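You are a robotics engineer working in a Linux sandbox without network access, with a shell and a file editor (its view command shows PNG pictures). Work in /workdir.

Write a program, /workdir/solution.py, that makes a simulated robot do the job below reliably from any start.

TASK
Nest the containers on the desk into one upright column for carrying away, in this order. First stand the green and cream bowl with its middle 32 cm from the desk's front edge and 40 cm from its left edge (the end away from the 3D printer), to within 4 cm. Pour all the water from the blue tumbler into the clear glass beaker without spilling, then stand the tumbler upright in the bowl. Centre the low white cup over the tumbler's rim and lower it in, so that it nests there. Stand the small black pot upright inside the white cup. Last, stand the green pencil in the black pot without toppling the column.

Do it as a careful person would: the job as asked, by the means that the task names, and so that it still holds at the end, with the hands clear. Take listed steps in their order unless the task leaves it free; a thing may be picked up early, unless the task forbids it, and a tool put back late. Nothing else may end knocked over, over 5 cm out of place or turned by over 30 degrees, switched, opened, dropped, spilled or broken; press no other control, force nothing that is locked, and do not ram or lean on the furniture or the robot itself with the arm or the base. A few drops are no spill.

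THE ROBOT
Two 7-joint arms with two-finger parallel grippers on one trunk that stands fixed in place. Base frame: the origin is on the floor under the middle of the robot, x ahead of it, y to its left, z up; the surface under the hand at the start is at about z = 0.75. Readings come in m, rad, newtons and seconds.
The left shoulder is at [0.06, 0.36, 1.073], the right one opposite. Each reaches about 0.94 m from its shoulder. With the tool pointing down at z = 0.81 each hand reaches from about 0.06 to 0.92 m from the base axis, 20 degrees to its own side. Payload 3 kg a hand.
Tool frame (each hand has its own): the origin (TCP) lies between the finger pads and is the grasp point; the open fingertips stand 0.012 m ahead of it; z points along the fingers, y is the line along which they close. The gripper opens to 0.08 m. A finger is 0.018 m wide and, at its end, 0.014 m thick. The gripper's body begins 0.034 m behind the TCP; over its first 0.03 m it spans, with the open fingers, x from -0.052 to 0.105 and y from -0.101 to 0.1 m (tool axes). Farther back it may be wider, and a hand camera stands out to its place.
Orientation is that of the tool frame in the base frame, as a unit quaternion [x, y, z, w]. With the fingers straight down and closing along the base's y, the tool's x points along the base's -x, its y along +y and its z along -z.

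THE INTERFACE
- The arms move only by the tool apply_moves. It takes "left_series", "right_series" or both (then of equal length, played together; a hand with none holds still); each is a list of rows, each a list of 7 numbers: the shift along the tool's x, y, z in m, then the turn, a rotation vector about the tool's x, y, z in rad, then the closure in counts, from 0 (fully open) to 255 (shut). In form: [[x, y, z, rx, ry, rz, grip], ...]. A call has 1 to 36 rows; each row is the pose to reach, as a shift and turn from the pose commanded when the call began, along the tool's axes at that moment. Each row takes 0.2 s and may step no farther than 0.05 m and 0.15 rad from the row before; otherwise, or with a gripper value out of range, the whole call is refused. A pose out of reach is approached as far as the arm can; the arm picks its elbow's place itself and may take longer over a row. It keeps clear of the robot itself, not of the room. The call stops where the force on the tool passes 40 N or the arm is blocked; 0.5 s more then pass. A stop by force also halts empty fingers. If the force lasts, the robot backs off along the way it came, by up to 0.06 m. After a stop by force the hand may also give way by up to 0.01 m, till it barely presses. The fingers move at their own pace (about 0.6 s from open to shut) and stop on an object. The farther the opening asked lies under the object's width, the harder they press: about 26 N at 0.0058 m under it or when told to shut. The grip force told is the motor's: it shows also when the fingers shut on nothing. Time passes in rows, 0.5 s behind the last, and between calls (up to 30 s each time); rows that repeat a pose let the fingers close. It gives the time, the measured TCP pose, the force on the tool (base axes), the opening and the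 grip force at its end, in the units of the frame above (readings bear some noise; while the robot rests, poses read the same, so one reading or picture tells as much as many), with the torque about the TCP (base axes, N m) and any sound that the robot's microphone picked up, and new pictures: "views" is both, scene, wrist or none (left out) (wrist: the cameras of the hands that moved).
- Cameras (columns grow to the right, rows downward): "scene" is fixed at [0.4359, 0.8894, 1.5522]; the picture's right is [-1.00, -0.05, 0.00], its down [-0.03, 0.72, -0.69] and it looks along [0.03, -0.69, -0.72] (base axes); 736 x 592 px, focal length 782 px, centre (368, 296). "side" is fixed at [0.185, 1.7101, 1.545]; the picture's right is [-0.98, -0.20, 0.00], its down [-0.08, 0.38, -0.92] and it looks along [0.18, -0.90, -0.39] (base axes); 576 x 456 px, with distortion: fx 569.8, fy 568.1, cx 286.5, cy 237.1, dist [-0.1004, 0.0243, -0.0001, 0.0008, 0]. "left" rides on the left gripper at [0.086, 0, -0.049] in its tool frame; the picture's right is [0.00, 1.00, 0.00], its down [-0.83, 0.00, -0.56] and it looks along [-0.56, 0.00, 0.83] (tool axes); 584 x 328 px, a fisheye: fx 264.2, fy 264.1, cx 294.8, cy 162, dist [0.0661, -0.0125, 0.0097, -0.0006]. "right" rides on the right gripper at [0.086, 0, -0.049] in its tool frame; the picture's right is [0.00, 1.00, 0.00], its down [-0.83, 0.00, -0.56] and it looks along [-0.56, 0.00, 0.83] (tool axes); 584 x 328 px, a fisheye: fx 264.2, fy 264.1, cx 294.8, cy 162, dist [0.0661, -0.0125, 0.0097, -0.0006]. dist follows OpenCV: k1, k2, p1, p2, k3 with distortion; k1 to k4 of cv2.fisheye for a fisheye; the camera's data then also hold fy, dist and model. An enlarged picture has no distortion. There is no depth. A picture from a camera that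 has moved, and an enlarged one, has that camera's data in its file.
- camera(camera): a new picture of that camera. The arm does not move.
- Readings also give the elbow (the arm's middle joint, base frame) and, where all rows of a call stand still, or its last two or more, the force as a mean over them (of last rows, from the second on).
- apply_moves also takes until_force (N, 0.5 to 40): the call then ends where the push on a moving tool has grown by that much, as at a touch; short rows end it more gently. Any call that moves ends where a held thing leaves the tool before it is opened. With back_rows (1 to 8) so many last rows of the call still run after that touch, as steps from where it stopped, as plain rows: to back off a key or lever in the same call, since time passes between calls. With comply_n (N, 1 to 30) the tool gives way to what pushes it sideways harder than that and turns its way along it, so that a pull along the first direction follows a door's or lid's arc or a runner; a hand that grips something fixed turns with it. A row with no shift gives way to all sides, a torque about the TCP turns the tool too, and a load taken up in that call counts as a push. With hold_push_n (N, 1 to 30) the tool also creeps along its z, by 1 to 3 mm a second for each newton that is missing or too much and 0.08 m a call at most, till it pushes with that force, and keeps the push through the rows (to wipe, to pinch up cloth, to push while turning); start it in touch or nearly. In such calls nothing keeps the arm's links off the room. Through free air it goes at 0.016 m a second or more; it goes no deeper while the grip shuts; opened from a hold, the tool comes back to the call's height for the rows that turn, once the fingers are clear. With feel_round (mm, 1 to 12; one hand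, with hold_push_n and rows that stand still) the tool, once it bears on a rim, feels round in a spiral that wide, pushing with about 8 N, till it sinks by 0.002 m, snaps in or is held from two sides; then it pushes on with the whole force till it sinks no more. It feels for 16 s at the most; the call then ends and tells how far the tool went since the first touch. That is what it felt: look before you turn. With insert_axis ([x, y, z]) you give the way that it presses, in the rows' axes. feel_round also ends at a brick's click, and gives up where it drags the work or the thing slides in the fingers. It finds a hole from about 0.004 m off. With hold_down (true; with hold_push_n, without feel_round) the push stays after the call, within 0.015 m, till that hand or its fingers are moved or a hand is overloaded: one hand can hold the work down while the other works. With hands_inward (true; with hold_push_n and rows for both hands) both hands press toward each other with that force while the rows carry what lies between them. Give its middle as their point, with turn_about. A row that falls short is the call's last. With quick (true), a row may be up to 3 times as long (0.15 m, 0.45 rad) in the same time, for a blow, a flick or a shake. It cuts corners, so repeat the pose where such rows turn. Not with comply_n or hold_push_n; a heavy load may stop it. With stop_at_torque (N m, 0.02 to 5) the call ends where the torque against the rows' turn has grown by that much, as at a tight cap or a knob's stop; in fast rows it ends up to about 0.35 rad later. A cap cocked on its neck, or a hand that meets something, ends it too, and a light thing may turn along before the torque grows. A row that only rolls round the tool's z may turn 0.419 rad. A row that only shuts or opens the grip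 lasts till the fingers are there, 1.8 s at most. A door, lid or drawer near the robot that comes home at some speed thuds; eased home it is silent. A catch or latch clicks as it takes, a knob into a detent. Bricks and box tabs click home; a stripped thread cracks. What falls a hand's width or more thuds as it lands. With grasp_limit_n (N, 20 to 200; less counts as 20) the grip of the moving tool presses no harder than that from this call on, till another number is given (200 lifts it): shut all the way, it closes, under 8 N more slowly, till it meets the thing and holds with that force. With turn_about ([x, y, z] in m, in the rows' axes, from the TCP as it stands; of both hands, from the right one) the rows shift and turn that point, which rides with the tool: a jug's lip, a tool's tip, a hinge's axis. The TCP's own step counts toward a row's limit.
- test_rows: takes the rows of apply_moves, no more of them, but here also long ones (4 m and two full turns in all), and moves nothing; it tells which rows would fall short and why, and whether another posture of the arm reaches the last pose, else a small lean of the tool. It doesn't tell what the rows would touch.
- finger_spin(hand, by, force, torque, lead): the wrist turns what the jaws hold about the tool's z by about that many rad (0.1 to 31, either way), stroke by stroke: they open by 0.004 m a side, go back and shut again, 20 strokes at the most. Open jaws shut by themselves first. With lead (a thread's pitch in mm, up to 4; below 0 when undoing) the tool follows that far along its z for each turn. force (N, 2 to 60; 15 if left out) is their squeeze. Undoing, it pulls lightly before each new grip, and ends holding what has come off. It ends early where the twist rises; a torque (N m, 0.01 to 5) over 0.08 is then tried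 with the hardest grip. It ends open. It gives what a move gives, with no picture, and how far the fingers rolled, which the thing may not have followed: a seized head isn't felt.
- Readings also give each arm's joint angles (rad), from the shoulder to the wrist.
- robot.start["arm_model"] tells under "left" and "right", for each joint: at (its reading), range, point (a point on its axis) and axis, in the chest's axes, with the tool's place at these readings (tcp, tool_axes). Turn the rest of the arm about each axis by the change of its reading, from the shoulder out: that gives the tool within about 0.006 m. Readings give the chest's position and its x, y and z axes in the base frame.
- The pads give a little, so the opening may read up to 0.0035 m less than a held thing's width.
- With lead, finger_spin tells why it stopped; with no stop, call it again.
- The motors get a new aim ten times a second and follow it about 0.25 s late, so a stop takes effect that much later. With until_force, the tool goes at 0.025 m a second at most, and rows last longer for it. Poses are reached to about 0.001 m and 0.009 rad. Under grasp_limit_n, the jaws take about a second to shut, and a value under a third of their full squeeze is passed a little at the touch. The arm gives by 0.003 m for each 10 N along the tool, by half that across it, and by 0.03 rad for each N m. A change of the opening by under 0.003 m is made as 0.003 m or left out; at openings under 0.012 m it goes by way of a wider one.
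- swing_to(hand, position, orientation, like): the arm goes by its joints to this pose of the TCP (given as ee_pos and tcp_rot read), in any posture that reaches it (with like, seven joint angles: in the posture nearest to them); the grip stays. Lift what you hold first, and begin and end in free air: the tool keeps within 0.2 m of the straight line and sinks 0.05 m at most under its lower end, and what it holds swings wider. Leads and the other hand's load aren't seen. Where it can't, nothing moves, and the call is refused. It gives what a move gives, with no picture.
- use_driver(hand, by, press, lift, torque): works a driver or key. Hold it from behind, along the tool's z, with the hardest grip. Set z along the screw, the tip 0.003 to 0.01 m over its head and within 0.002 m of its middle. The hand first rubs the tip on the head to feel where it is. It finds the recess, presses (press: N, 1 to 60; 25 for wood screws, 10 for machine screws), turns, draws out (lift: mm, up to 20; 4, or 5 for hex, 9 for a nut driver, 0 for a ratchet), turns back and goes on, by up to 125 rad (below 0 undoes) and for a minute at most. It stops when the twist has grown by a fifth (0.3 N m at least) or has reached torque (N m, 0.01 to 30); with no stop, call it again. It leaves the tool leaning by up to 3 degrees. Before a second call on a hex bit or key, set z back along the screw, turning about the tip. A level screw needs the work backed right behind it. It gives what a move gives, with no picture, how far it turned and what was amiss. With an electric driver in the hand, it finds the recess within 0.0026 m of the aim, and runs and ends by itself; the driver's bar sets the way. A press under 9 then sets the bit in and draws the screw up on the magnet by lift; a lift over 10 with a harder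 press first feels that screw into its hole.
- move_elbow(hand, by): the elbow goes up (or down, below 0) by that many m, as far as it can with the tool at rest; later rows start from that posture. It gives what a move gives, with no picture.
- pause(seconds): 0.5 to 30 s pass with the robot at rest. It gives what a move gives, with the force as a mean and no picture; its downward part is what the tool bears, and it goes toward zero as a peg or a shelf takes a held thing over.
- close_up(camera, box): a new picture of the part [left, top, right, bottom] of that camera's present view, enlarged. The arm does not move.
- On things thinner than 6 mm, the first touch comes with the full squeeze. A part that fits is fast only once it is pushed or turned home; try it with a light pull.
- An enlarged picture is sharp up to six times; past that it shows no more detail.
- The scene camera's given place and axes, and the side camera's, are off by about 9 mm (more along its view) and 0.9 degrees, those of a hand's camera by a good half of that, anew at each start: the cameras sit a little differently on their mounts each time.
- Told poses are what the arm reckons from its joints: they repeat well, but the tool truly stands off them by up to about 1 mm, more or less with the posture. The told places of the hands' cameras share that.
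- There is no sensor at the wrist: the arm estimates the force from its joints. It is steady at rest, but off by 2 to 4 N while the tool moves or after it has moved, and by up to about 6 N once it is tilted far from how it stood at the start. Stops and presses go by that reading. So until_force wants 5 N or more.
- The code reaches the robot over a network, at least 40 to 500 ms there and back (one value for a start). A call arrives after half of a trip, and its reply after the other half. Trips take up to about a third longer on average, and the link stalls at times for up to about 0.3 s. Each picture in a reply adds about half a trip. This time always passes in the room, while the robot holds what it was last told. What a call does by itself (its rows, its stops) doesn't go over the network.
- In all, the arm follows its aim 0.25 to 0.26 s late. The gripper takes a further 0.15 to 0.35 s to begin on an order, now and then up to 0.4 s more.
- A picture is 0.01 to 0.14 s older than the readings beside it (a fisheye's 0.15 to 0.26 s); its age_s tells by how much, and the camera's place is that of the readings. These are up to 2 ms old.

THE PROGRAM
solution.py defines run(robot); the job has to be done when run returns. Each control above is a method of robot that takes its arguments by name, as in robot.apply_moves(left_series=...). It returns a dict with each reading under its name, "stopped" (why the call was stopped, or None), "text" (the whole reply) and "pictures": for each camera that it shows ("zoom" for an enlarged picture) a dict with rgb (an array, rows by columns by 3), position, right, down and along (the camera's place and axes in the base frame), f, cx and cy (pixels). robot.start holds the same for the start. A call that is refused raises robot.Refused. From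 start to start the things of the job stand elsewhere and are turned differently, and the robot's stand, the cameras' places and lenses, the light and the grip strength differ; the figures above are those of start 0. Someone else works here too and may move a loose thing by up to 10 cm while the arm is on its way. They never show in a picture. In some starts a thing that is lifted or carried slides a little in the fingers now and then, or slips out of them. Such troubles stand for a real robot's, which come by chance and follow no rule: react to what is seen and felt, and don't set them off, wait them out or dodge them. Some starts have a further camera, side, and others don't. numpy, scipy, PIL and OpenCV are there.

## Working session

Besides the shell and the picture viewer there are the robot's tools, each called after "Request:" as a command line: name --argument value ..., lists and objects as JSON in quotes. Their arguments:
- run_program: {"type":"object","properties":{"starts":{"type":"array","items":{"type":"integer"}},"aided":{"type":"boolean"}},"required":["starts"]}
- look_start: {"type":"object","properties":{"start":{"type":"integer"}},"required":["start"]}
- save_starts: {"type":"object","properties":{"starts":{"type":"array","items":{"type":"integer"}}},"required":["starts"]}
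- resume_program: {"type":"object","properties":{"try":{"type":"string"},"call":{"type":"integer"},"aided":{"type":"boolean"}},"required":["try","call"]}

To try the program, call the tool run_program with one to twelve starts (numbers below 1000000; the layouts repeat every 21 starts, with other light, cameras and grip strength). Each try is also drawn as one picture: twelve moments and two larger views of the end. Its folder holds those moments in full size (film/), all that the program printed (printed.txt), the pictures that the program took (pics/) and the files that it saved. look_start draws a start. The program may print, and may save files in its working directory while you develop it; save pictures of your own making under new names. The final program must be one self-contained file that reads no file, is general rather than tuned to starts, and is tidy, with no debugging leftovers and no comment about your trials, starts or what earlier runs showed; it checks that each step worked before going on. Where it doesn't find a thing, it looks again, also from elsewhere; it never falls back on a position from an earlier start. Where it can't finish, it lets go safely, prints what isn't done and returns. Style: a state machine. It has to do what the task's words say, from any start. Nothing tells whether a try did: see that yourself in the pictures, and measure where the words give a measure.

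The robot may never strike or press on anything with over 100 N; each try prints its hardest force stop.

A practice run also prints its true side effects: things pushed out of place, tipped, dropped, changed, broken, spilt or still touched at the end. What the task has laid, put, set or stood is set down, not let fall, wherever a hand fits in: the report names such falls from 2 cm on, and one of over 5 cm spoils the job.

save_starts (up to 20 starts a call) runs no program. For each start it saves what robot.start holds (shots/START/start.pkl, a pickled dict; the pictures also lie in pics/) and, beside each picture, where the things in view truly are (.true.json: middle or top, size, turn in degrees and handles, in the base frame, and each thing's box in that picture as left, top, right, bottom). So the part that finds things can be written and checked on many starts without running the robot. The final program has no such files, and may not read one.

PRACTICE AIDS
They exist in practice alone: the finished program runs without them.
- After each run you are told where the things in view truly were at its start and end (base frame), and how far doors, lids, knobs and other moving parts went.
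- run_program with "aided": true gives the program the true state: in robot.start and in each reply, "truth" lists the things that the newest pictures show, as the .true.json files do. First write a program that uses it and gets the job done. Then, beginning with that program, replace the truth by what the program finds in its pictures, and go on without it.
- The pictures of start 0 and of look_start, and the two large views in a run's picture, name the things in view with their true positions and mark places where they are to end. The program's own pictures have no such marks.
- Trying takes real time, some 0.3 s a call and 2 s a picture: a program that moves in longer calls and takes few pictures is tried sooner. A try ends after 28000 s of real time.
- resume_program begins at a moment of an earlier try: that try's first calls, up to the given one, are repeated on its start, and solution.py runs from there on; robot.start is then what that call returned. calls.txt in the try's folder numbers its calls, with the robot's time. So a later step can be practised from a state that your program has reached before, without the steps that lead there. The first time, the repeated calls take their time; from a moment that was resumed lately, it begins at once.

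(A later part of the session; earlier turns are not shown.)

```bash
cd /workdir && cat src/a_base.py
```

```text
"""Nest the containers on the desk into one column: bowl, tumbler, cup, pot, pencil.

Both hand cameras survey the desk and are calibrated on what they see.  A state machine then
works through the job.  Each step looks at its thing again from close by, plans a clear way,
checks the grip and checks the result.

A tool pose is [x, y, z, yaw, pitch, roll] in the base frame.  With all angles zero the fingers
point down and the camera is on the robot's side.  Yaw is about the vertical and is not wrapped,
so that it tells how far the wrist is wound.  Pitch tips the fingers away from the camera's side.
"""
from collections import Counter
from contextlib import suppress
from copy import copy
from dataclasses import dataclass, replace
from enum import Enum, auto

import cv2
import numpy as np
from scipy import ndimage
from scipy.spatial.transform import Rotation

UP = np.array([0.0, 0.0, 1.0])
DESK_Z = 0.75
BOWL_SPOT = (0.32, -0.40)
BOWL_LEEWAY = 0.032


class Setback(Exception):
    """A step did not work out; the state machine recovers and tries again."""


# --------------------------------------------------------------------------------------------
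# Geometry

def unit(v):
    v = np.asarray(v, float)
    return v / np.maximum(np.linalg.norm(v, axis=-1, keepdims=True), 1e-12)


def dot(a, b):
    return np.sum(a * b, axis=-1)


def heading(angle):
    return np.stack([np.cos(angle), np.sin(angle), np.zeros_like(angle, float)], -1)


def turn(axis, angle):
    """Rotation matrices about one unit axis, for any array of angles."""
    k = np.cross(np.eye(3), axis)
    angle = np.asarray(angle, float)[..., None, None]
    return np.eye(3) + np.sin(angle) * k + (1 - np.cos(angle)) * (k @ k)


def frame(pose):
    """The tool's axes (columns) at one or many poses."""
    pose = np.asarray(pose, float)
    x, y, z = np.eye(3)
    return turn(z, pose[..., 3]) @ turn(y, np.pi - pose[..., 4]) @ turn(x, pose[..., 5])


def tilt_of(up):
    """The pitch and roll at which the direction `up`, given in tool axes, is vertical."""
    return np.arcsin(np.clip(-up[0], -1, 1)), np.arctan2(-up[1], -up[2])


def pose_from(position, axes, near_yaw):
    pitch, roll = tilt_of(axes[2])
    rest = axes @ frame([0, 0, 0, 0, pitch, roll]).T
    yaw = np.arctan2(rest[1, 0], rest[0, 0])
    return np.array([*position, near_yaw + (yaw - near_yaw + np.pi) % (2 * np.pi) - np.pi, pitch, roll])


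def shifted(pose, shift):
    """The pose(s) moved by a shift in base axes."""
    shift = np.asarray(shift, float)
    return pose + np.concatenate([shift, np.zeros_like(shift)], -1)


def raised(pose, height):
    return shifted(pose, np.multiply.outer(height, UP))


def carried(pose, spheres):
    """Spheres [x, y, z, radius] given in tool axes, as they lie at the pose(s)."""
    centres = pose[..., None, :3] + spheres[:, :3] @ np.swapaxes(frame(pose), -1, -2)
    return np.concatenate([centres, np.broadcast_to(spheres[:, 3:], centres.shape[:-1] + (1,))], -1)


def pose_grid(*columns):
    """Every combination of the given values, one array for each column."""
    return [grid.ravel() for grid in np.meshgrid(*columns, indexing="ij")]


def as_spheres(points):
    """Each point as a set of one sphere of no size."""
    return np.concatenate([points, np.zeros_like(points[..., :1])], -1)[..., None, :]


def side_axes(axis):
    """Two unit vectors square to the axis and to each other."""
    first = unit(np.cross(axis, [0.48, 0.6, 0.64]))
    return first, np.cross(axis, first)


# --------------------------------------------------------------------------------------------
# The things and the room

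# A tone weighs the logarithms of red, green and blue so that it drops by 1 or more at a thing's edge.
WHITE = (3.5, 0, 0)
BLUE = (-8, 4, 4)
NOT_BLUE = (8, -4, -4)
GREEN = (-3, 6, -3)
LIT_GREEN = (-1.5, 3.5, 0)
PALE_BLUE = (0, 0, 3.3)
BLACK = (-2.2, -2.2, -2.2)
GLASS = (2.7, 2.7, 2.7)


@dataclass(frozen=True)
class Shape:
    """A thing as a blunt cone, which shows its tone between the heights `seen` and within the
    radius `mouth` of its opening.
    The next thing of the column rests in it at the height `floor`."""
    name: str
    height: float
    foot_radius: float
    rim_radius: float
    tone: tuple
    seen: tuple
    floor: float = 0.0
    mouth: float = 0.0

    def radius_at(self, height):
        return self.foot_radius + (self.rim_radius - self.foot_radius) * height / self.height


BOWL = Shape("bowl", 0.065, 0.056, 0.0777, WHITE, (0.061, 0.065), floor=0.004)
TUMBLER = Shape("tumbler", 0.095, 0.032, 0.0362, BLUE, (0, 0.0945), floor=0.049)
BEAKER = Shape("beaker", 0.095, 0.034, 0.035, GLASS, (0, 0.095), mouth=0.033)
CUP = Shape("cup", 0.045, 0.028, 0.033, WHITE, (0, 0.0442), floor=0.004)
POT = Shape("pot", 0.058, 0.018, 0.018, BLACK, (0, 0.058), floor=0.004, mouth=0.0148)
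PENCIL = Shape("pencil", 0.127, 0.0036, 0.0036, LIT_GREEN, (0.001, 0.126))
BOTTLE = Shape("spray bottle", 0.114, 0.0155, 0.0155, PALE_BLUE, (0, 0.075))
WATER = Shape("water", 0.001, 0.0295, 0.0295, NOT_BLUE, (0, 0.001))
COLUMN = (BOWL, TUMBLER, CUP, POT, PENCIL)


@dataclass(frozen=True, eq=False)
class Thing:
    """A shape at a place: `foot` is the middle of its bottom, `axis` points to its top."""
    shape: Shape
    foot: np.ndarray
    axis: np.ndarray

    @property
    def top(self):
        return self.foot + self.shape.height * self.axis

    @property
    def middle(self):
        return (self.foot + self.top) / 2

    @property
    def upright(self):
        return self.axis[2] > 0.97

    def moved(self, shift, rotation=np.eye(3), about=np.zeros(3)):
        return Thing(self.shape, about + rotation @ (self.foot - about) + shift, rotation @ self.axis)

    def reversed(self):
        return Thing(self.shape, self.top, -self.axis)

    def in_tool(self, pose):
        axes = frame(pose)
        return self.moved(-axes.T @ pose[:3], axes.T)

    def in_base(self, pose):
        return self.moved(pose[:3], frame(pose))

    def distance_to(self, other):
        """How far the end that moved most is from where it is on `other`."""
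        return np.maximum(np.linalg.norm(self.foot - other.foot, axis=-1), np.linalg.norm(self.top - other.top, axis=-1))

    def spheres(self, count=None):
        """Points on the thing's surface, as spheres of no size."""
        a, b = side_axes(self.axis)
        angle = np.linspace(0, 2 * np.pi, count or (16 if self.shape is BOWL else 10), endpoint=False)[:, None]
        ring = np.cos(angle) * a + np.sin(angle) * b
        points = [self.foot[None]]
        for height in np.linspace(0, self.shape.height, 4):
            points.append(self.foot + height * self.axis + self.shape.radius_at(height) * ring)
        return np.pad(np.concatenate(points), ((0, 0), (0, 1)))


# Space to keep out of, as (x range, y range, z range) from the desk's front left corner.
KEEP_OUT = np.array([
    [(0.10, 0.48), (-1.25, -0.767), (0.0, 0.075)],    # printer base and bed
    [(0.26, 0.46), (-1.25, -0.757), (0.0, 0.215)],    # gantry, motor and leads
    [(0.19, 0.30), (-1.25, -0.825), (0.0, 0.24)],     # print head
    [(0.26, 0.36), (-1.25, -0.758), (0.0, 0.70)],     # printer frame
    [(0.17, 0.45), (-1.25, -0.80), (0.42, 0.75)],     # spool
    [(0.51, 0.62), (-0.81, -0.70), (0.0, 0.07)],      # power supply
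    [(0.465, 0.62), (-0.245, -0.155), (0.0, 0.02)],   # small parts along the wall
    [(0.503, 0.537), (-0.097, -0.063), (0.0, 0.247)],  # printed tower
    [(0.69, 0.90), (-1.50, 1.00), (0.0, 1.50)],       # wall
    [(0.52, 0.70), (-1.25, 0.00), (0.46, 1.00)],      # bins on the wall
    [(-0.16, 0.70), (0.08, 1.00), (0.0, 0.025)],      # next desk
    [(0.14, 0.56), (0.16, 0.60), (0.0, 0.205)],       # carton on it
])
DESK_SIZE = np.array([0.60, 0.76])


class Room:
    """Where things are.  Every obstacle is an upright prism with a rounded-rectangle plan."""

    def __init__(self):
        self.corner = None
        self.desk_axes = np.eye(3)
        self.things = {}
        self.stacked = []

    def on_desk(self, x, y):
        """The base-frame point that lies x behind the front edge and -y from the left edge."""
        return self.corner + np.multiply.outer(x, self.desk_axes[:, 0]) + np.multiply.outer(y, self.desk_axes[:, 1])

    def within_desk(self, points, margin=0.0):
        local = (points - self.corner) @ self.desk_axes
        return ((local[..., 0] > margin) & (local[..., 0] < DESK_SIZE[0] - margin)
                & (local[..., 1] < -margin) & (local[..., 1] > margin - DESK_SIZE[1]))

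    def note(self, thing):
        """Put in a thing's new place.  What stands in the bowl goes with the bowl."""
        for shape in self.stacked[1:] if thing.shape is BOWL else ():
            self.things[shape] = self.things[shape].moved(thing.foot - self.things[BOWL].foot)
        self.things[thing.shape] = thing

    def bowl_is_placed(self):
        return BOWL in self.things and np.linalg.norm(self.things[BOWL].foot - self.on_desk(*BOWL_SPOT)) < BOWL_LEEWAY

    def seat(self, shape):
        """Where the foot of a thing comes to rest in the column."""
        under = self.things[COLUMN[COLUMN.index(shape) - 1]]
        return under.foot + under.shape.floor * under.axis

    def prisms(self, skip):
        """Rows of [x, y, cos, sin, half length, half width, corner radius, bottom, top]."""
        rows = []
        for (x0, x1), (y0, y1), (z0, z1) in KEEP_OUT:
            centre = self.on_desk((x0 + x1) / 2, (y0 + y1) / 2)
            rows.append([*centre[:2], *self.desk_axes[:2, 0], (x1 - x0) / 2, (y1 - y0) / 2, 0,
                         DESK_Z + z0, DESK_Z + z1])
        for shape, thing in self.things.items():
            if shape not in skip:
                level = np.hypot(*thing.axis[:2])
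                along = thing.axis[:2] / level if level > 1e-6 else (1, 0)
                top = max(thing.foot[2], thing.top[2]) + level * shape.rim_radius
                rows.append([*thing.middle[:2], *along, level * shape.height / 2, 0, shape.rim_radius, DESK_Z, top])
        return np.array(rows)

    def plan_distance(self, spheres, skip):
        prisms = self.prisms(skip)
        x, y, cos, sin, length, width, radius = prisms[:, :7].T
        dx, dy = spheres[..., 0:1] - x, spheres[..., 1:2] - y
        along = np.maximum(np.abs(dx * cos + dy * sin) - length, 0)
        across = np.maximum(np.abs(dy * cos - dx * sin) - width, 0)
        return np.maximum(np.hypot(along, across) - radius, 0), prisms[:, 7], prisms[:, 8]

    def gap(self, spheres, skip=()):
        """The least distance from each set of spheres to any obstacle (not the desk top)."""
        level, bottom, top = self.plan_distance(spheres, skip)
        z = spheres[..., 2:3]
        upright = np.maximum(np.maximum(z - top, bottom - z), 0)
        return (np.hypot(level, upright).min(-1) - spheres[..., 3]).min(-1)

    def lift_needed(self, spheres, margin, skip=()):
        """How far each set of spheres has to rise to pass over everything by the margin."""
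        level, bottom, top = self.plan_distance(spheres, skip)
        reach = (spheres[..., 3] + margin[..., None])[..., None]
        over = top + np.sqrt(np.maximum(reach ** 2 - level ** 2, 0)) - spheres[..., 2:3]
        return np.where((level < reach) & (bottom <= DESK_Z), over, -np.inf).max((-1, -2))


def height_over_desk(spheres):
    return (spheres[..., 2] - spheres[..., 3]).min(-1) - DESK_Z


# --------------------------------------------------------------------------------------------
# The arms

FULL_OPENING = 0.08
EMPTY_GRIP = 0.0012
SHUT = 255
FINGER_TIP = 0.012
FINGER_HALF_WIDTH = 0.009

HAND = np.array(
    [(x, y, -0.044, 0.0105) for x in (-0.011, 0.011) for y in np.linspace(-0.091, 0.091, 11)]
    + [(0, y, z, 0.028) for z in (-0.068, -0.095) for y in np.linspace(-0.078, 0.078, 7)]
    + [(-0.037, 0, z, 0.022) for z in (-0.06, -0.074)]
    + [(0.094, 0, -0.066, 0.021), (0.068, 0, -0.08, 0.012), (0.046, 0, -0.09, 0.012)]
    + [(-0.018, y, -0.132, 0.036) for y in (-0.06, 0.06)]
    + [(0, 0, z, 0.049) for z in (-0.135, -0.16, -0.19, -0.22, -0.25)])


def fingers(opening):
    half = opening / 2
    one = np.array([(-0.003, half + 0.007, 0.005, 0.008), (0.003, half + 0.007, 0.005, 0.008),
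                    (0, half + 0.009, -0.008, 0.011), (0, half + 0.017, -0.023, 0.012)])
    return np.concatenate([one, one * [1, -1, 1, 1]])


class Link:
    """Passes calls to the robot and keeps its newest readings."""

    def __init__(self, robot):
        self.robot = robot
        self.readings = dict(robot.start)

    def call(self, name, **arguments):
        try:
            reply = getattr(self.robot, name)(**arguments)
        except self.robot.Refused as refusal:
            raise Setback(f"the robot refused {name}: {refusal}") from refusal
        self.readings.update(reply)
        return reply


@dataclass(frozen=True)
class Pace:
    """The longest step and turn of one row, and over how many rows the speed builds up."""
    step: float
    angle: float
    ramp: int


FREE = Pace(0.038, 0.125, 2)
CARRY = Pace(0.022, 0.09, 2)
BRIMFUL = Pace(0.016, 0.06, 3)
CREEP = Pace(0.008, 0.04, 1)
POURING = Pace(0.004, 0.028, 2)


class Arm:
    """One arm: its kinematics, its moves and what it holds (a Thing in tool axes).
    It waits at `rest`, beside the robot; the way from there to the desk leads through `gate`."""

    MOST_ROWS = 36
    EASY_POSTURE = np.array([0.3, 0.1, 0.0, 2.0, 0.0, 1.25, 0.3])

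    def __init__(self, link, side):
        self.link, self.side = link, side
        self.outward = 1 if side == "left" else -1
        model = link.readings["arm_model"][side]
        chest = np.array(link.readings["chest position"])
        self.zero = np.array(model["at"])
        self.low, self.high = np.array(model["range"]).T
        self.points = np.array(model["point"]) + chest
        self.axes = unit(model["axis"])
        self.tcp = np.array(model["tcp"]) + chest
        self.tool_axes = np.array(model["tool_axes"]).T
        self.rest = np.array([0.24, 0.62 * self.outward, 1.17, 0.5 * self.outward, 0, 0])
        self.gate = np.array([0.33, 0.12 + 0.24 * self.outward, 1.17, 0, 0, 0])
        self.yaw = 0.0
        self.closure = 0
        self.held = None
        self.taken_at = None

    def read(self, name):
        return np.array(self.link.readings[f"{self.side}_{name}"], float)

    @property
    def pose(self):
        return pose_from(self.read("ee_pos"), Rotation.from_quat(self.read("tcp_rot")).as_matrix(), self.yaw)

    @property
    def width(self):
        return float(self.read("width"))

    @property
    def parked(self):
        return np.linalg.norm(self.pose[:3] - self.rest[:3]) < 0.02

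    def forward(self, joints):
        """The tool's place and axes, and every joint's point and axis, for many postures."""
        rotation, offset = np.broadcast_to(np.eye(3), (len(joints), 3, 3)), 0.0
        points, axes = [], []
        for point, axis, angle in zip(self.points, self.axes, (joints - self.zero).T):
            points.append(rotation @ point + offset)
            axes.append(rotation @ axis)
            rotation = rotation @ turn(axis, angle)
            offset = points[-1] - rotation @ point
        return rotation @ self.tcp + offset, rotation @ self.tool_axes, np.stack(points, 1), np.stack(axes, 1)

    def step_toward(self, joints, position, axes, elbow_pull=0.0):
        """One damped least-squares step that keeps off the joint limits, as the robot's own do."""
        tcp, tool, points, joint_axes = self.forward(joints)
        twist = np.cross(tool, axes, axis=1).sum(2) / 2
        error = np.concatenate([position - tcp, 0.3 * twist], 1)
        jacobian = np.swapaxes(np.concatenate([np.cross(joint_axes, tcp[:, None] - points), 0.3 * joint_axes], 2), 1, 2)
        wish = 0.5 * (np.clip(joints, self.low + 0.25, self.high - 0.25) - joints)
        wish[:, 2] -= elbow_pull * joints[:, 2]
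        rest = error - (jacobian @ wish[..., None])[..., 0]
        square = jacobian @ np.swapaxes(jacobian, 1, 2) + 2e-4 * np.eye(6)
        change = wish + (np.swapaxes(jacobian, 1, 2) @ np.linalg.solve(square, rest[..., None]))[..., 0]
        change /= np.maximum(1, np.abs(change).max(1, keepdims=True) / 0.5)
        return np.clip(joints + change, self.low, self.high), np.linalg.norm(error, axis=1)

    def trace(self, paths, joints, elbow_pull=0.0):
        """Follow many paths from the given joints.  Gives the joints and the room that is left
        at each pose: the least angle to a joint limit or a stretched elbow, 0 if out of reach."""
        joints = np.broadcast_to(joints, (len(paths), 7))
        postures, slack = [], []
        for poses, axes in zip(np.swapaxes(paths, 0, 1), np.swapaxes(frame(paths), 0, 1)):
            for _ in range(3):
                joints, miss = self.step_toward(joints, poses[:, :3], axes, elbow_pull)
            room = np.minimum(np.minimum(joints - self.low, self.high - joints).min(1), joints[:, 3] - 0.6)
            postures.append(joints)
            slack.append(np.where(miss < 0.006, np.maximum(room, 0), 0))
        return np.stack(postures, 1), np.stack(slack, 1)

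    def trace_afresh(self, paths):
        """As `trace`, with each path reached from an easy posture."""
        tcp, tool, _, _ = self.forward(self.EASY_POSTURE[None])
        lead = np.linspace(np.broadcast_to(pose_from(tcp[0], tool[0], 0.0), paths[:, 0].shape), paths[:, 0], 8, axis=1)
        postures, slack = self.trace(np.concatenate([lead[:, 1:], paths], 1), self.EASY_POSTURE, 0.01)
        return postures[:, 7:], slack[:, 7:]

    def links(self, joints):
        """Spheres around the wrist joint, the forearm and the elbow."""
        _, _, points, axes = self.forward(joints.reshape(-1, 7))
        wrist, elbow = points[:, 5], points[:, 3]
        centres = [wrist + offset * axes[:, 5] for offset in (-0.055, 0, 0.055)]
        centres += [wrist + part * (elbow - wrist) for part in (0.25, 0.5, 0.75, 1)]
        radii = np.broadcast_to([[0.058], [0.058], [0.058], [0.085], [0.075], [0.075], [0.09]], (len(wrist), 7, 1))
        return np.concatenate([np.stack(centres, 1), radii], 2).reshape(joints.shape[:-1] + (7, 4))

    def rows(self, poses):
        """The poses as rows for the robot: shifts and turns from where the tool is."""
        here = self.pose
        axes = frame(here)
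        turns = Rotation.from_matrix(axes.T @ frame(poses)).as_rotvec()
        for before, now in zip(turns, turns[1:]):
            other = now - 2 * np.pi * unit(now)
            if np.linalg.norm(other - before) < np.linalg.norm(now - before):
                now[:] = other
        return [[*shift, *rotation, self.closure]
                for shift, rotation in zip(((poses[:, :3] - here[:3]) @ axes).tolist(), turns.tolist())]

    def play(self, poses, **options):
        """One call of apply_moves.  Gives the reason why it stopped early, or None."""
        reply = self.link.call("apply_moves", **{f"{self.side}_series": self.rows(poses)}, **options)
        self.yaw = poses[np.argmin(np.linalg.norm(poses[:, :3] - self.read("ee_pos"), axis=1)), 3] \
            if reply["stopped"] else poses[-1, 3]
        return reply["stopped"]

    def glide(self, waypoints, pace, **options):
        """Go smoothly through the waypoints.  Gives the reason for an early stop, or None."""
        path = np.vstack([self.pose, waypoints])
        steps = np.diff(path, axis=0)
        effort = np.maximum(np.linalg.norm(steps[:, :3], axis=1) / pace.step,
                            np.linalg.norm(steps[:, 3:], axis=1) / pace.angle)
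        along = np.concatenate([[0], np.cumsum(effort + 1e-9)])
        legs = int(np.ceil(along[-1] / (self.MOST_ROWS - pace.ramp - 2)))
        index = np.arange(int(np.ceil(along[-1] / legs)) + pace.ramp)
        speed = np.minimum(np.minimum(index + 1, index[::-1] + 1) / (pace.ramp + 1), 1)
        progress = np.append(np.cumsum(speed) / speed.sum(), 1)
        for leg in range(legs):
            marks = (leg + progress) * along[-1] / legs
            stop = self.play(np.stack([np.interp(marks, along, column) for column in path.T], 1), **options)
            if stop:
                return stop
        return None

    def go(self, waypoints, pace, **options):
        """As `glide`, where any stop or shortfall is a setback."""
        stop = self.glide(waypoints, pace, **options)
        if stop:
            raise Setback(f"the {self.side} arm stopped: {stop}")
        miss = self.pose - np.atleast_2d(waypoints)[-1]
        if np.linalg.norm(miss[:3]) > 0.008 or np.linalg.norm(miss[3:]) > 0.06:
            raise Setback(f"the {self.side} arm fell short of its pose")

    def aim_opening(self, opening):
        """Set the opening that the fingers take during the next move."""
        self.closure = int(round(SHUT * np.clip(1 - opening / FULL_OPENING, 0, 1)))

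    def set_opening(self, opening):
        self.aim_opening(opening)
        self.play(np.tile(self.pose, (3, 1)))
```

```bash
cd /workdir && cat src/b_eyes.py
```

```text
# --------------------------------------------------------------------------------------------
# Seeing

LENS_LIMIT = 1.08
OUTLINE_ERROR = 0.0007
MOUNT_ERROR = np.array([0.004, 0.004, 0.006, 0.006, 0.006, 0.006])
STANDING = np.diag([0.004, 0.004, 0, 0, 0, 0])
LYING = np.diag([0.003, 0.003, 0, 0, 0, 0.08])
NESTED = np.diag([0.004, 0.004, 0.002, 0.02, 0.02, 0])
FLOATING = np.diag([0.002, 0.002, 0.003, 0, 0, 0])
LEANING = np.diag([0.004, 0.004, 0.001, 0.06, 0.06, 0.06])
DESK_CHAMFER = 0.003
SEARCH_RADIUS = 0.14
DOUBTFUL, LIKELY, CLEAR = 0.3, 0.48, 0.66

# How a container shows in the column: the radii and heights of a patch on it, and a tone in which
# the given share of that patch exceeds the bowl's inside by the given amount.
SIGNS = {
    TUMBLER: ([0.034], [0.06, 0.07, 0.08, 0.09], BLUE, 0.15, 1.3),
    CUP: ([0.018, 0.022, 0.026, 0.03], [0.045], NOT_BLUE, 0.75, -2.3),
    POT: ([0.003, 0.006, 0.009, 0.012], [0.056], BLACK, 0.5, 4.0),
}
PENCIL_OVER_POT = replace(PENCIL, tone=GREEN, seen=(0.068, 0.116))

# One finger of the shut gripper: its two parts, and the seam between its dark pad and its light body.
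FINGER_PARTS = np.array([[(x, y, z) for x in (-0.0115, 0.0115) for y, z in section] for section in (
    [(0, 0.013), (0.016, 0.013), (-0.001, -0.012), (0.021, -0.012)],
    [(0.002, -0.012), (0.021, -0.012), (0.008, -0.045), (0.04, -0.045)])])
PAD_SEAM = np.array([(0.0097, 0.0086, 0.011), (0.0097, 0.0086, -0.004), (-0.0097, 0.0084, -0.004)])


def outline(thing, eye, count):
    """Points of a thing's outline as seen from the eye, the outward direction at each, and which
    of them show.  The thing may stand for many: its foot and axis can be arrays."""
    shape = thing.shape
    foot, axis = thing.foot[..., None, :], thing.axis[..., None, :]
    eye_height = dot(eye - foot, axis)
    radial = eye - foot - eye_height[..., None] * axis
    near = unit(radial)
    side = np.cross(axis, near)
    graze = shape.radius_at(eye_height) / np.linalg.norm(radial, axis=-1)

    low, high = shape.seen
    flank_part = (high - low) / (high - low + 3 * shape.rim_radius + 0.02)
    ring = np.linspace(-np.pi, np.pi, 2 * round(count * (1 - flank_part) / 2), endpoint=False) + 0 * graze
    flank = np.linspace(low, high, int(count * flank_part / 2) + 2)[1:-1]
    flank_angle = np.arccos(np.clip(graze, -1, 1)) + 0 * flank
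    wall_shows = np.cos(ring) > graze
    parts = [(ring, low, shape.radius_at(low), wall_shows != (eye_height < low)),
             (ring, high, shape.radius_at(high), wall_shows != (eye_height > high))]
    if shape.mouth:
        parts.append((ring, high, shape.mouth, eye_height > high + 0.01))
    parts += [(sign * flank_angle, flank, shape.radius_at(flank), np.abs(graze) < 1) for sign in (-1, 1)]
    angle, height, radius, shows = (np.concatenate(column, -1)[..., None]
                                    for column in zip(*[np.broadcast_arrays(*part) for part in parts]))

    out = np.cos(angle) * near + np.sin(angle) * side
    points = foot + height * axis + radius * out
    tangent = np.where((height > low) & (height < high), axis, np.cross(axis, out))
    normal = unit(np.cross(points - eye, tangent))
    return points, normal * np.sign(dot(normal, out))[..., None], shows[..., 0]


class View:
    """One picture of a hand camera.  `mount` is how far that camera sits off its told place and
    axes, as a shift and a turn; the array is shared, so that calibration corrects all views."""

    def __init__(self, picture, mount, pose, opening, held):
        self.mount, self.pose, self.opening = mount, pose, opening
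        self.held = [held.in_base(pose)] if held else []
        self.told_place = np.array(picture["position"])
        self.told_axes = np.array([picture["right"], picture["down"], picture["along"]]).T
        self.centre = np.array([picture["cx"], picture["cy"]])
        self.focal = np.array([picture["f"], picture["fy"]])
        self.distortion = [*picture["dist"][::-1], 1]
        self.logs = np.log(cv2.GaussianBlur(picture["rgb"].astype(np.float32), (0, 0), 0.8) + 8)

    @property
    def place(self):
        return self.told_place + self.told_axes @ self.mount[:3]

    def project(self, points, limit=LENS_LIMIT):
        axes = self.told_axes @ Rotation.from_rotvec(self.mount[3:]).as_matrix()
        local = (points - self.place) @ axes
        off_axis = np.sqrt(local[..., :1] ** 2 + local[..., 1:2] ** 2) + 1e-12
        angle = np.arctan2(off_axis, local[..., 2:])
        bent = np.where(angle < limit, angle * np.polyval(self.distortion, angle * angle), 9.0)
        return self.centre + self.focal * local[..., :2] * (bent / off_axis)

    def on_fingers(self, points):
        """Points given on one shut finger, as they lie on each of the two fingers."""
        return [self.pose[:3] + (points + [0, self.opening / 2, 0]) * [1, side, 1] @ frame(self.pose).T for side in (1, -1)]

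    def seams(self):
        """Points along the seams of the finger pads, and the directions away from the pads."""
        points, normals = [], []
        for side, corners in zip((1, -1), self.on_fingers(PAD_SEAM)):
            for start, end in zip(corners, corners[1:]):
                points.append(np.linspace(start, end, 12)[2:-2])
                normals.append(unit(np.cross(side * (end - start), points[-1] - self.place)))
        return np.concatenate(points), np.concatenate(normals)

    def without(self, things=()):
        """A copy of the view in which the fingers and the given things are left out of all judgement."""
        cover = np.zeros(self.logs.shape[:2], np.uint8)
        for points in [*np.concatenate(self.on_fingers(FINGER_PARTS)), *[thing.spheres(24)[:, :3] for thing in things]]:
            pixels = self.project(points, limit=1.6)
            pixels = pixels[np.linalg.norm(pixels - self.centre, axis=1) < 1000]
            if len(pixels) > 2:
                cv2.fillConvexPoly(cover, cv2.convexHull(pixels.astype(np.int32)), 1)
        view = copy(self)
        view.logs = np.where(cv2.dilate(cover, np.ones((7, 7), np.uint8))[..., None], np.float32("nan"), self.logs)
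        return view

    def sample(self, tone, pixels):
        """The tone at the pixels; not a number where the picture doesn't tell."""
        flat = np.append(pixels, [0, 0]).astype(np.float32).reshape(-1, 2)
        rows = np.resize(flat, (len(flat) // 4096 + 1, min(len(flat), 4096), 2))
        values = cv2.remap(cv2.transform(self.logs, np.float32([tone])), rows, None, cv2.INTER_LINEAR, borderValue=np.nan)
        return values.ravel()[:len(flat) - 1].reshape(pixels.shape[:-1])

    def edges(self, tone, points, normals, tolerance, steps):
        """How far the tone drops at `steps` offsets to either side of the points, within the tolerance.
        Also gives one such step in pixels, and the pixels to a metre."""
        pixels = self.project(points)
        outward = (self.project(points + 1e-4 * normals) - pixels) / 1e-4
        scale = np.linalg.norm(outward, axis=-1)
        stride = np.maximum(tolerance * scale / (steps + 0.5), 1)
        offsets = np.arange(-steps - 1, steps + 2)[:, None] * (stride[..., None] * unit(outward))[..., None, :]
        rise = np.diff(self.sample(tone, pixels[..., None, :] + offsets))
        drop = -rise[..., 1:] - rise[..., :-1]
        return drop, stride, scale

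    def support(self, thing, tolerance, count):
        """Which part of the outline has an edge near it, and which part can be judged at all."""
        points, normals, shows = outline(thing, self.place, count)
        drop = np.full(shows.shape, np.nan)
        drop[shows] = self.edges(thing.shape.tone, points[shows], normals[shows], tolerance, 1)[0].max(-1)
        return np.stack([np.nansum(np.clip(1.3 * drop - 0.3, 0, 1), -1), np.isfinite(drop).sum(-1)]) / shows.sum(-1)

    def misfit(self, tone, points, normals, tolerance):
        """For each point, the offset in pixels of the likeliest edge near it, the weight and the
        coarseness of that finding, and the pixels by which a shift of the point closes the offset."""
        drop, stride, scale = self.edges(tone, points, normals, tolerance, 4)
        before, at, after = drop[:, :-2], drop[:, 1:-1], drop[:, 2:]
        steps = np.arange(-3, 4)
        offsets = steps + (before - after) / np.minimum(2 * (before + after - 2 * at), -1e-6)
        peaks = np.where((at >= before) & (at >= after) & (at > 0.3), at, 0)
        pick = np.arange(len(points)), np.argmax(np.sqrt(peaks) * np.exp(-steps ** 2 / 18), 1)
        weights = np.minimum(peaks[pick], 1) ** 2 / (1 + (scale * OUTLINE_ERROR) ** 2)
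        return np.where(weights > 0, offsets[pick] * stride, 0), weights, stride, scale[:, None] * normals


def fit(views, things, freedom, tolerances, mounts=()):
    """Move the things, and the given camera mounts, so that the outlines lie on the pictures' edges.
    The rows of `freedom` are shifts and turns of a thing that are about as large as may be expected.
    Each thing has a seventh unknown: the pixels by which blur makes it look wider."""
    things = list(things)
    bare = [view.without() for view in views]
    state = np.concatenate([np.zeros(7 * len(things)), *[mount / MOUNT_ERROR for mount in mounts]])

    def equations(view, tone, points, normals, tolerance, index=None):
        offsets, weights, strides, pixels = view.misfit(tone, points, normals, tolerance)
        slopes = np.zeros((len(points), len(state)))
        if index is not None:
            by_twist = np.hstack([pixels, np.cross(points - things[index].middle, pixels)])
            slopes[:, 7 * index:7 * index + 7] = np.column_stack([by_twist @ freedom.T, np.ones(len(points))])
            offsets = offsets - state[7 * index + 6]
        for number, mount in enumerate(mounts):
            if mount is view.mount:
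                by_twist = np.hstack([pixels @ view.told_axes, np.cross(points - view.place, pixels) @ view.told_axes])
                slopes[:, 7 * len(things) + 6 * number:][:, :6] = -by_twist * MOUNT_ERROR
        return slopes, offsets, weights, strides

    for tolerance in tolerances:
        blocks = [equations(view, BLACK, *view.seams(), tolerance) for view in views if mounts and tolerance < 0.008]
        for view in bare:
            for index, thing in enumerate(things):
                points, normals, shows = outline(thing, view.place, 80)
                blocks.append(equations(view, thing.shape.tone, points[shows], normals[shows], tolerance, index))
        slopes, offsets, weights, strides = (np.concatenate(parts) for parts in zip(*blocks))
        change = np.zeros(len(state))
        for width in (3.0, 1.5, 1.0, 1.0):
            trust = weights / (strides ** 2 + ((offsets - slopes @ change) / width) ** 2)
            change = np.linalg.solve(slopes.T * trust @ slopes + np.eye(len(state)), slopes.T * trust @ offsets - state)
        state += change
        for index, thing in enumerate(things):
            twist = change[7 * index:7 * index + 6] @ freedom
            things[index] = thing.moved(twist[:3], Rotation.from_rotvec(twist[3:]).as_matrix(), thing.middle)
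        for mount, scaled in zip(mounts, state[7 * len(things):].reshape(-1, 6)):
            mount[:] = scaled * MOUNT_ERROR
    return things
```

```bash
cd /workdir && cat src/b2_eyes.py
```

```text
def merit(views, thing, tolerance=0.0015, count=60):
    """How well the pictures bear a thing out, from 0 to 1.  Little of it in view counts for little."""
    found, judged = sum(view.support(thing, tolerance, count) for view in views)
    return found / np.maximum(judged, 0.3)


def evidence(views, thing, tolerance=0.0015, count=60):
    """By how much the edges that are there outweigh those that are missing."""
    found, judged = sum(view.support(thing, tolerance, count) for view in views)
    return found - 0.5 * judged


def in_view(views, thing):
    """How many whole outlines of a thing the pictures could show."""
    return sum(view.support(thing, 0.0015, 60)[1] for view in views)


def refit(views, thing, freedom, tolerance=0.004):
    return fit(views, [thing], freedom, [1.5 * tolerance, tolerance, 0.002, 0.001])[0]


def best_of(views, candidates, tolerance, freedom):
    """The candidate that suits the pictures best, once the likeliest few have been fitted."""
    scores = evidence(views, candidates, tolerance, 24)
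    finds = []
    for _ in range(4):
        index = np.argmax(scores)
        guess = Thing(candidates.shape, candidates.foot[index], candidates.axis[index])
        finds.append(refit(views, guess, freedom, tolerance))
        scores[candidates.distance_to(guess) < 3 * tolerance] = -np.inf
    return max(finds, key=lambda thing: evidence(views, thing))


def standing_at(shape, feet):
    return Thing(shape, feet, np.broadcast_to(UP, feet.shape))


def tone_map(views, tone, points):
    """The tone at points in the room, as the views agree on it; the median where none tells."""
    agreed = np.ma.median(np.ma.masked_invalid([view.sample(tone, view.project(points)) for view in views]), axis=0)
    return agreed.filled(np.nan_to_num(np.ma.median(agreed)))


def patch(thing, radii, heights):
    """Points on rings around an upright thing's axis."""
    radius, height, angle = pose_grid(radii, heights, np.linspace(0, 2 * np.pi, 24, endpoint=False))
    return thing.foot + np.outer(height, UP) + radius[:, None] * heading(angle)


def shows_in(views, thing, bowl):
    """Whether a container's sign is seen at its place in the column."""
    radii, heights, tone, share, least = SIGNS[thing.shape]
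    contrasts = []
    for view in views:
        own, inside = (view.sample(tone, view.project(points))
                       for points in (patch(thing, radii, heights), patch(bowl, [0.05, 0.06, 0.07], [BOWL.height])))
        if np.isfinite(own).mean() > 0.5 and np.isfinite(inside).mean() > 0.15:
            contrasts.append(np.nanquantile(own, 1 - share) - np.nanmedian(inside))
    return bool(contrasts) and np.median(contrasts) > least


def water_level(view, tumbler):
    """How high the water stands over the tumbler's foot, or None if no water is seen."""
    views, heights = [view.without()], np.arange(0.015, 0.075, 0.0015)[:, None]
    disc = best_of(views, Thing(WATER, tumbler.foot + heights * tumbler.axis, tumbler.axis + 0 * heights), 0.002, FLOATING)
    return dot(disc.foot - tumbler.foot, tumbler.axis) if merit(views, disc) > 0.57 else None


class Eyes:
    """Keeps the room up to date from the pictures of the hand cameras."""

    def __init__(self, link, room):
        self.link, self.room = link, room
        self.mounts = {"left": np.zeros(6), "right": np.zeros(6)}
        self.overview = []
        self.level = None

    def look(self, arm):
        picture = self.link.call("camera", camera=arm.side)["pictures"][arm.side]
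        return View(picture, self.mounts[arm.side], arm.pose, arm.width, arm.held)

    def screened(self, views, shape, in_column=False):
        """The views without the things that could hide a thing, or be taken for it."""
        others = [thing for other, thing in self.room.things.items()
                  if other is not shape and not (in_column and other in self.room.stacked)]
        return [view.without(others + view.held) for view in views]

    # ---- the whole desk

    def calibrate(self, views):
        """Correct the cameras' mounts on the finger pads and on the three things that show best."""
        feet = np.column_stack(pose_grid(np.arange(0.25, 1.0, 0.01), np.arange(-0.45, 0.56, 0.01), DESK_Z))
        marks = []
        for shape in (BOWL, TUMBLER, CUP):
            found, judged = sum(view.without(marks).support(standing_at(shape, feet), 0.012, 20) for view in views)
            marks.append(Thing(shape, feet[np.argmax(found / (judged + 0.5))], UP))
        for mount in self.mounts.values():
            mount[:] = 0
        marks = fit(views, marks, 4 * STANDING, [0.02, 0.014, 0.01, 0.007, 0.005, 0.003, 0.002, 0.001], [*self.mounts.values()])
        marks = [mark for mark in marks if merit([view.without() for view in views], mark) > CLEAR]
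        if len(marks) < 2:
            raise Setback("too little is seen to calibrate the cameras")
        self.room.things = {mark.shape: mark for mark in marks}

    def find_desk(self, views):
        """Find the front and left edges: going outward, the first straight lines where the dark top ends."""
        views = [view.without() for view in views]

        def first_edge(angles, outward, offsets, span):
            normals = heading(angles + outward)[:, None, None]
            points = DESK_Z * UP + offsets[:, None, None] * normals + span[:, None] * np.cross(UP, normals)
            drops = np.ma.masked_invalid([view.edges(BLACK, points, normals, 0, 0)[0][..., 0] for view in views])
            clarity = np.median(np.tanh(drops / 2).mean(0).filled(0), -1)
            clarity[:, 10:] -= np.maximum.accumulate(np.maximum(clarity.max(0), 0))[:-10]
            row, column = np.unravel_index(np.argmax(clarity), clarity.shape)
            if clarity[row, column] < 0.2:
                raise Setback("the desk's edges are not found")
            return angles[row], offsets[column] + DESK_CHAMFER

        angle, front = first_edge(np.radians(np.arange(-8, 8.1, 0.5)), np.pi,
                                  np.arange(-0.55, -0.22, 0.002), np.linspace(-0.35, 0.25, 30))
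        _, left = first_edge(np.array([angle]), np.pi / 2, np.arange(0.25, 0.65, 0.002), front - np.linspace(0.03, 0.5, 30))
        self.room.desk_axes = turn(UP, angle)
        self.room.corner = self.room.desk_axes @ [-front, left, DESK_Z]

    def survey(self, views):
        """Find everything afresh.  What is not found is left out of the room."""
        room = self.room
        if room.corner is None:
            self.calibrate(views)
            self.find_desk(views)
        for shape in [shape for shape in room.things if shape not in room.stacked[1:]]:
            if not self.confirm(views, shape):
                del room.things[shape]
        if BOWL not in room.things:
            room.things = {shape: thing for shape, thing in room.things.items() if shape not in room.stacked}
            room.stacked = []
            self.seek(views, BOWL)
        if BOWL in room.things:
            self.check_column(views)
        for shape in (TUMBLER, CUP, BOTTLE, PENCIL, POT, BEAKER):
            if shape not in room.things:
                self.seek(views, shape)
        self.overview = [view.without(room.things.values()) for view in views]

    def is_bare(self, feet, radius):
        """Whether nothing flat and light lies within the radius of each point."""
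        around = radius * np.multiply.outer([0, 0.6, 1.2], heading(np.linspace(0, 2 * np.pi, 12))).reshape(-1, 3)
        tone = tone_map(self.overview, GLASS, feet[:, None] + around)
        return tone.max(1) < np.median(tone) + 6

    # ---- things on the desk

    def search(self, views, shape, lying, near):
        """The likeliest place of a thing on the free desk, anywhere or near a point."""
        spacing = 0.004 if lying else 0.006
        grid = self.room.on_desk(*np.meshgrid(np.arange(0.01, DESK_SIZE[0], spacing), -np.arange(0.01, DESK_SIZE[1], spacing)))
        free = self.room.gap(as_spheres(grid), [shape]) > shape.foot_radius - 0.012
        if near is not None:
            free &= np.linalg.norm((grid - near)[..., :2], axis=-1) < SEARCH_RADIUS
        if not lying:
            return best_of(views, standing_at(shape, grid[free]), 0.005, STANDING)
        middles = grid + shape.radius_at(shape.height / 2) * UP
        relief = ndimage.white_tophat(tone_map(views, shape.tone, middles), int(3 * shape.rim_radius / spacing) + 3)
        index, yaw = pose_grid(np.argsort(relief[free])[-300:], np.linspace(0, np.pi if shape is PENCIL else 2 * np.pi, 30))
        axes = heading(yaw)
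        return best_of(views, Thing(shape, middles[free][index] - shape.height / 2 * axes, axes), 0.004, LYING)

    def seek(self, views, shape, near=None, least=LIKELY):
        """Look for a thing, standing or fallen, and note it in the room.  Tells whether it is found."""
        views = self.screened(views, shape)
        finds = [self.search(views, shape, shape is PENCIL, near)]
        if shape in (TUMBLER, CUP, POT) and merit(views, finds[0]) < CLEAR:
            finds.append(self.search(views, shape, True, near))
        best = max(finds, key=lambda thing: merit(views, thing))
        if merit(views, best) > least:
            self.room.note(best)
        return self.room.things.get(shape) is best

    def confirm(self, views, shape):
        """Whether a thing is where the room has it, as far as the views tell.  Corrects its place."""
        known = self.room.things[shape]
        screened = self.screened(views, shape, shape in self.room.stacked)
        if in_view(screened, known) < 0.3:
            return True
        fitted = refit(screened, known, STANDING if known.upright else LYING)
        score = merit(screened, fitted)
        if score > LIKELY:
            self.room.note(fitted)
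        return score > CLEAR or self.seek(views, shape, known.middle, max(score + 0.15, LIKELY)) or score > DOUBTFUL

    def refresh(self, view, focus=None):
        """Find the thing in focus anew, and follow any other loose thing that has plainly been moved."""
        if focus and not self.confirm([view], focus):
            raise Setback(f"the {focus.name} is not where it was")
        if focus is TUMBLER:
            self.level = water_level(view, self.room.things[TUMBLER])
        for shape, thing in list(self.room.things.items()):
            if shape is not focus and shape not in self.room.stacked:
                screened = self.screened([view], shape)
                if in_view(screened, thing) > 0.8 and merit(screened, thing, 0.004) < DOUBTFUL:
                    self.seek([view], shape, thing.middle, 0.8)

    # ---- things in the column and in the hand

    def seek_in_column(self, views, shape, known=None):
        """Whether the next thing rests in the column.  If so, it is noted in the room."""
        seat = self.room.seat(shape)
        views = self.screened(views, shape, in_column=True)
        found = known or Thing(shape, seat, UP)
        if shape is PENCIL:
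            lean, yaw, back = pose_grid(np.radians(np.arange(0, 33, 4)), np.radians(np.arange(0, 360, 8)), [0.0, 0.006, 0.012])
            axes = np.sin(lean)[:, None] * heading(yaw) + np.outer(np.cos(lean), UP)
            found = best_of(views, Thing(PENCIL_OVER_POT, seat - back[:, None] * heading(yaw), axes), 0.003, LEANING)
        elif shape is TUMBLER and not known:
            across = np.linspace(-0.015, 0.015, 11)
            found = best_of(views, standing_at(shape, seat + np.column_stack(pose_grid(across, across, 0))), 0.003, STANDING)
        if not (merit(views, found) > LIKELY if shape is PENCIL else shows_in(views, found, self.room.things[BOWL])):
            return False
        self.room.note(replace(found, shape=shape))
        self.room.stacked.append(shape)
        return True

    def check_column(self, views):
        """Note how much of the column stands.  What is missed there is left out of the room."""
        room = self.room
        known = {shape: room.things.pop(shape) for shape in room.stacked[1:]}
        room.stacked = [BOWL]
        for shape in COLUMN[1:]:
            if shape in room.things or not self.seek_in_column(views, shape, known.get(shape)):
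                break
        if room.stacked == [BOWL] and not room.bowl_is_placed():
            room.stacked = []

    def slide(self, view):
        """How far a held container has slid down in the fingers, where the picture tells."""
        held = view.held[0]
        if held.shape is TUMBLER:
            level = water_level(view, held)
            return self.level - level if self.level and level else 0.0
        if held.shape not in (CUP, POT):
            return 0.0
        slides = np.arange(0, 0.02, 0.001)
        shifts = -np.outer(slides, UP)
        scores = evidence([view.without()], Thing(held.shape, held.foot + shifts, held.axis + 0 * shifts))
        return slides[np.argmax(scores - 5 * slides)]
```

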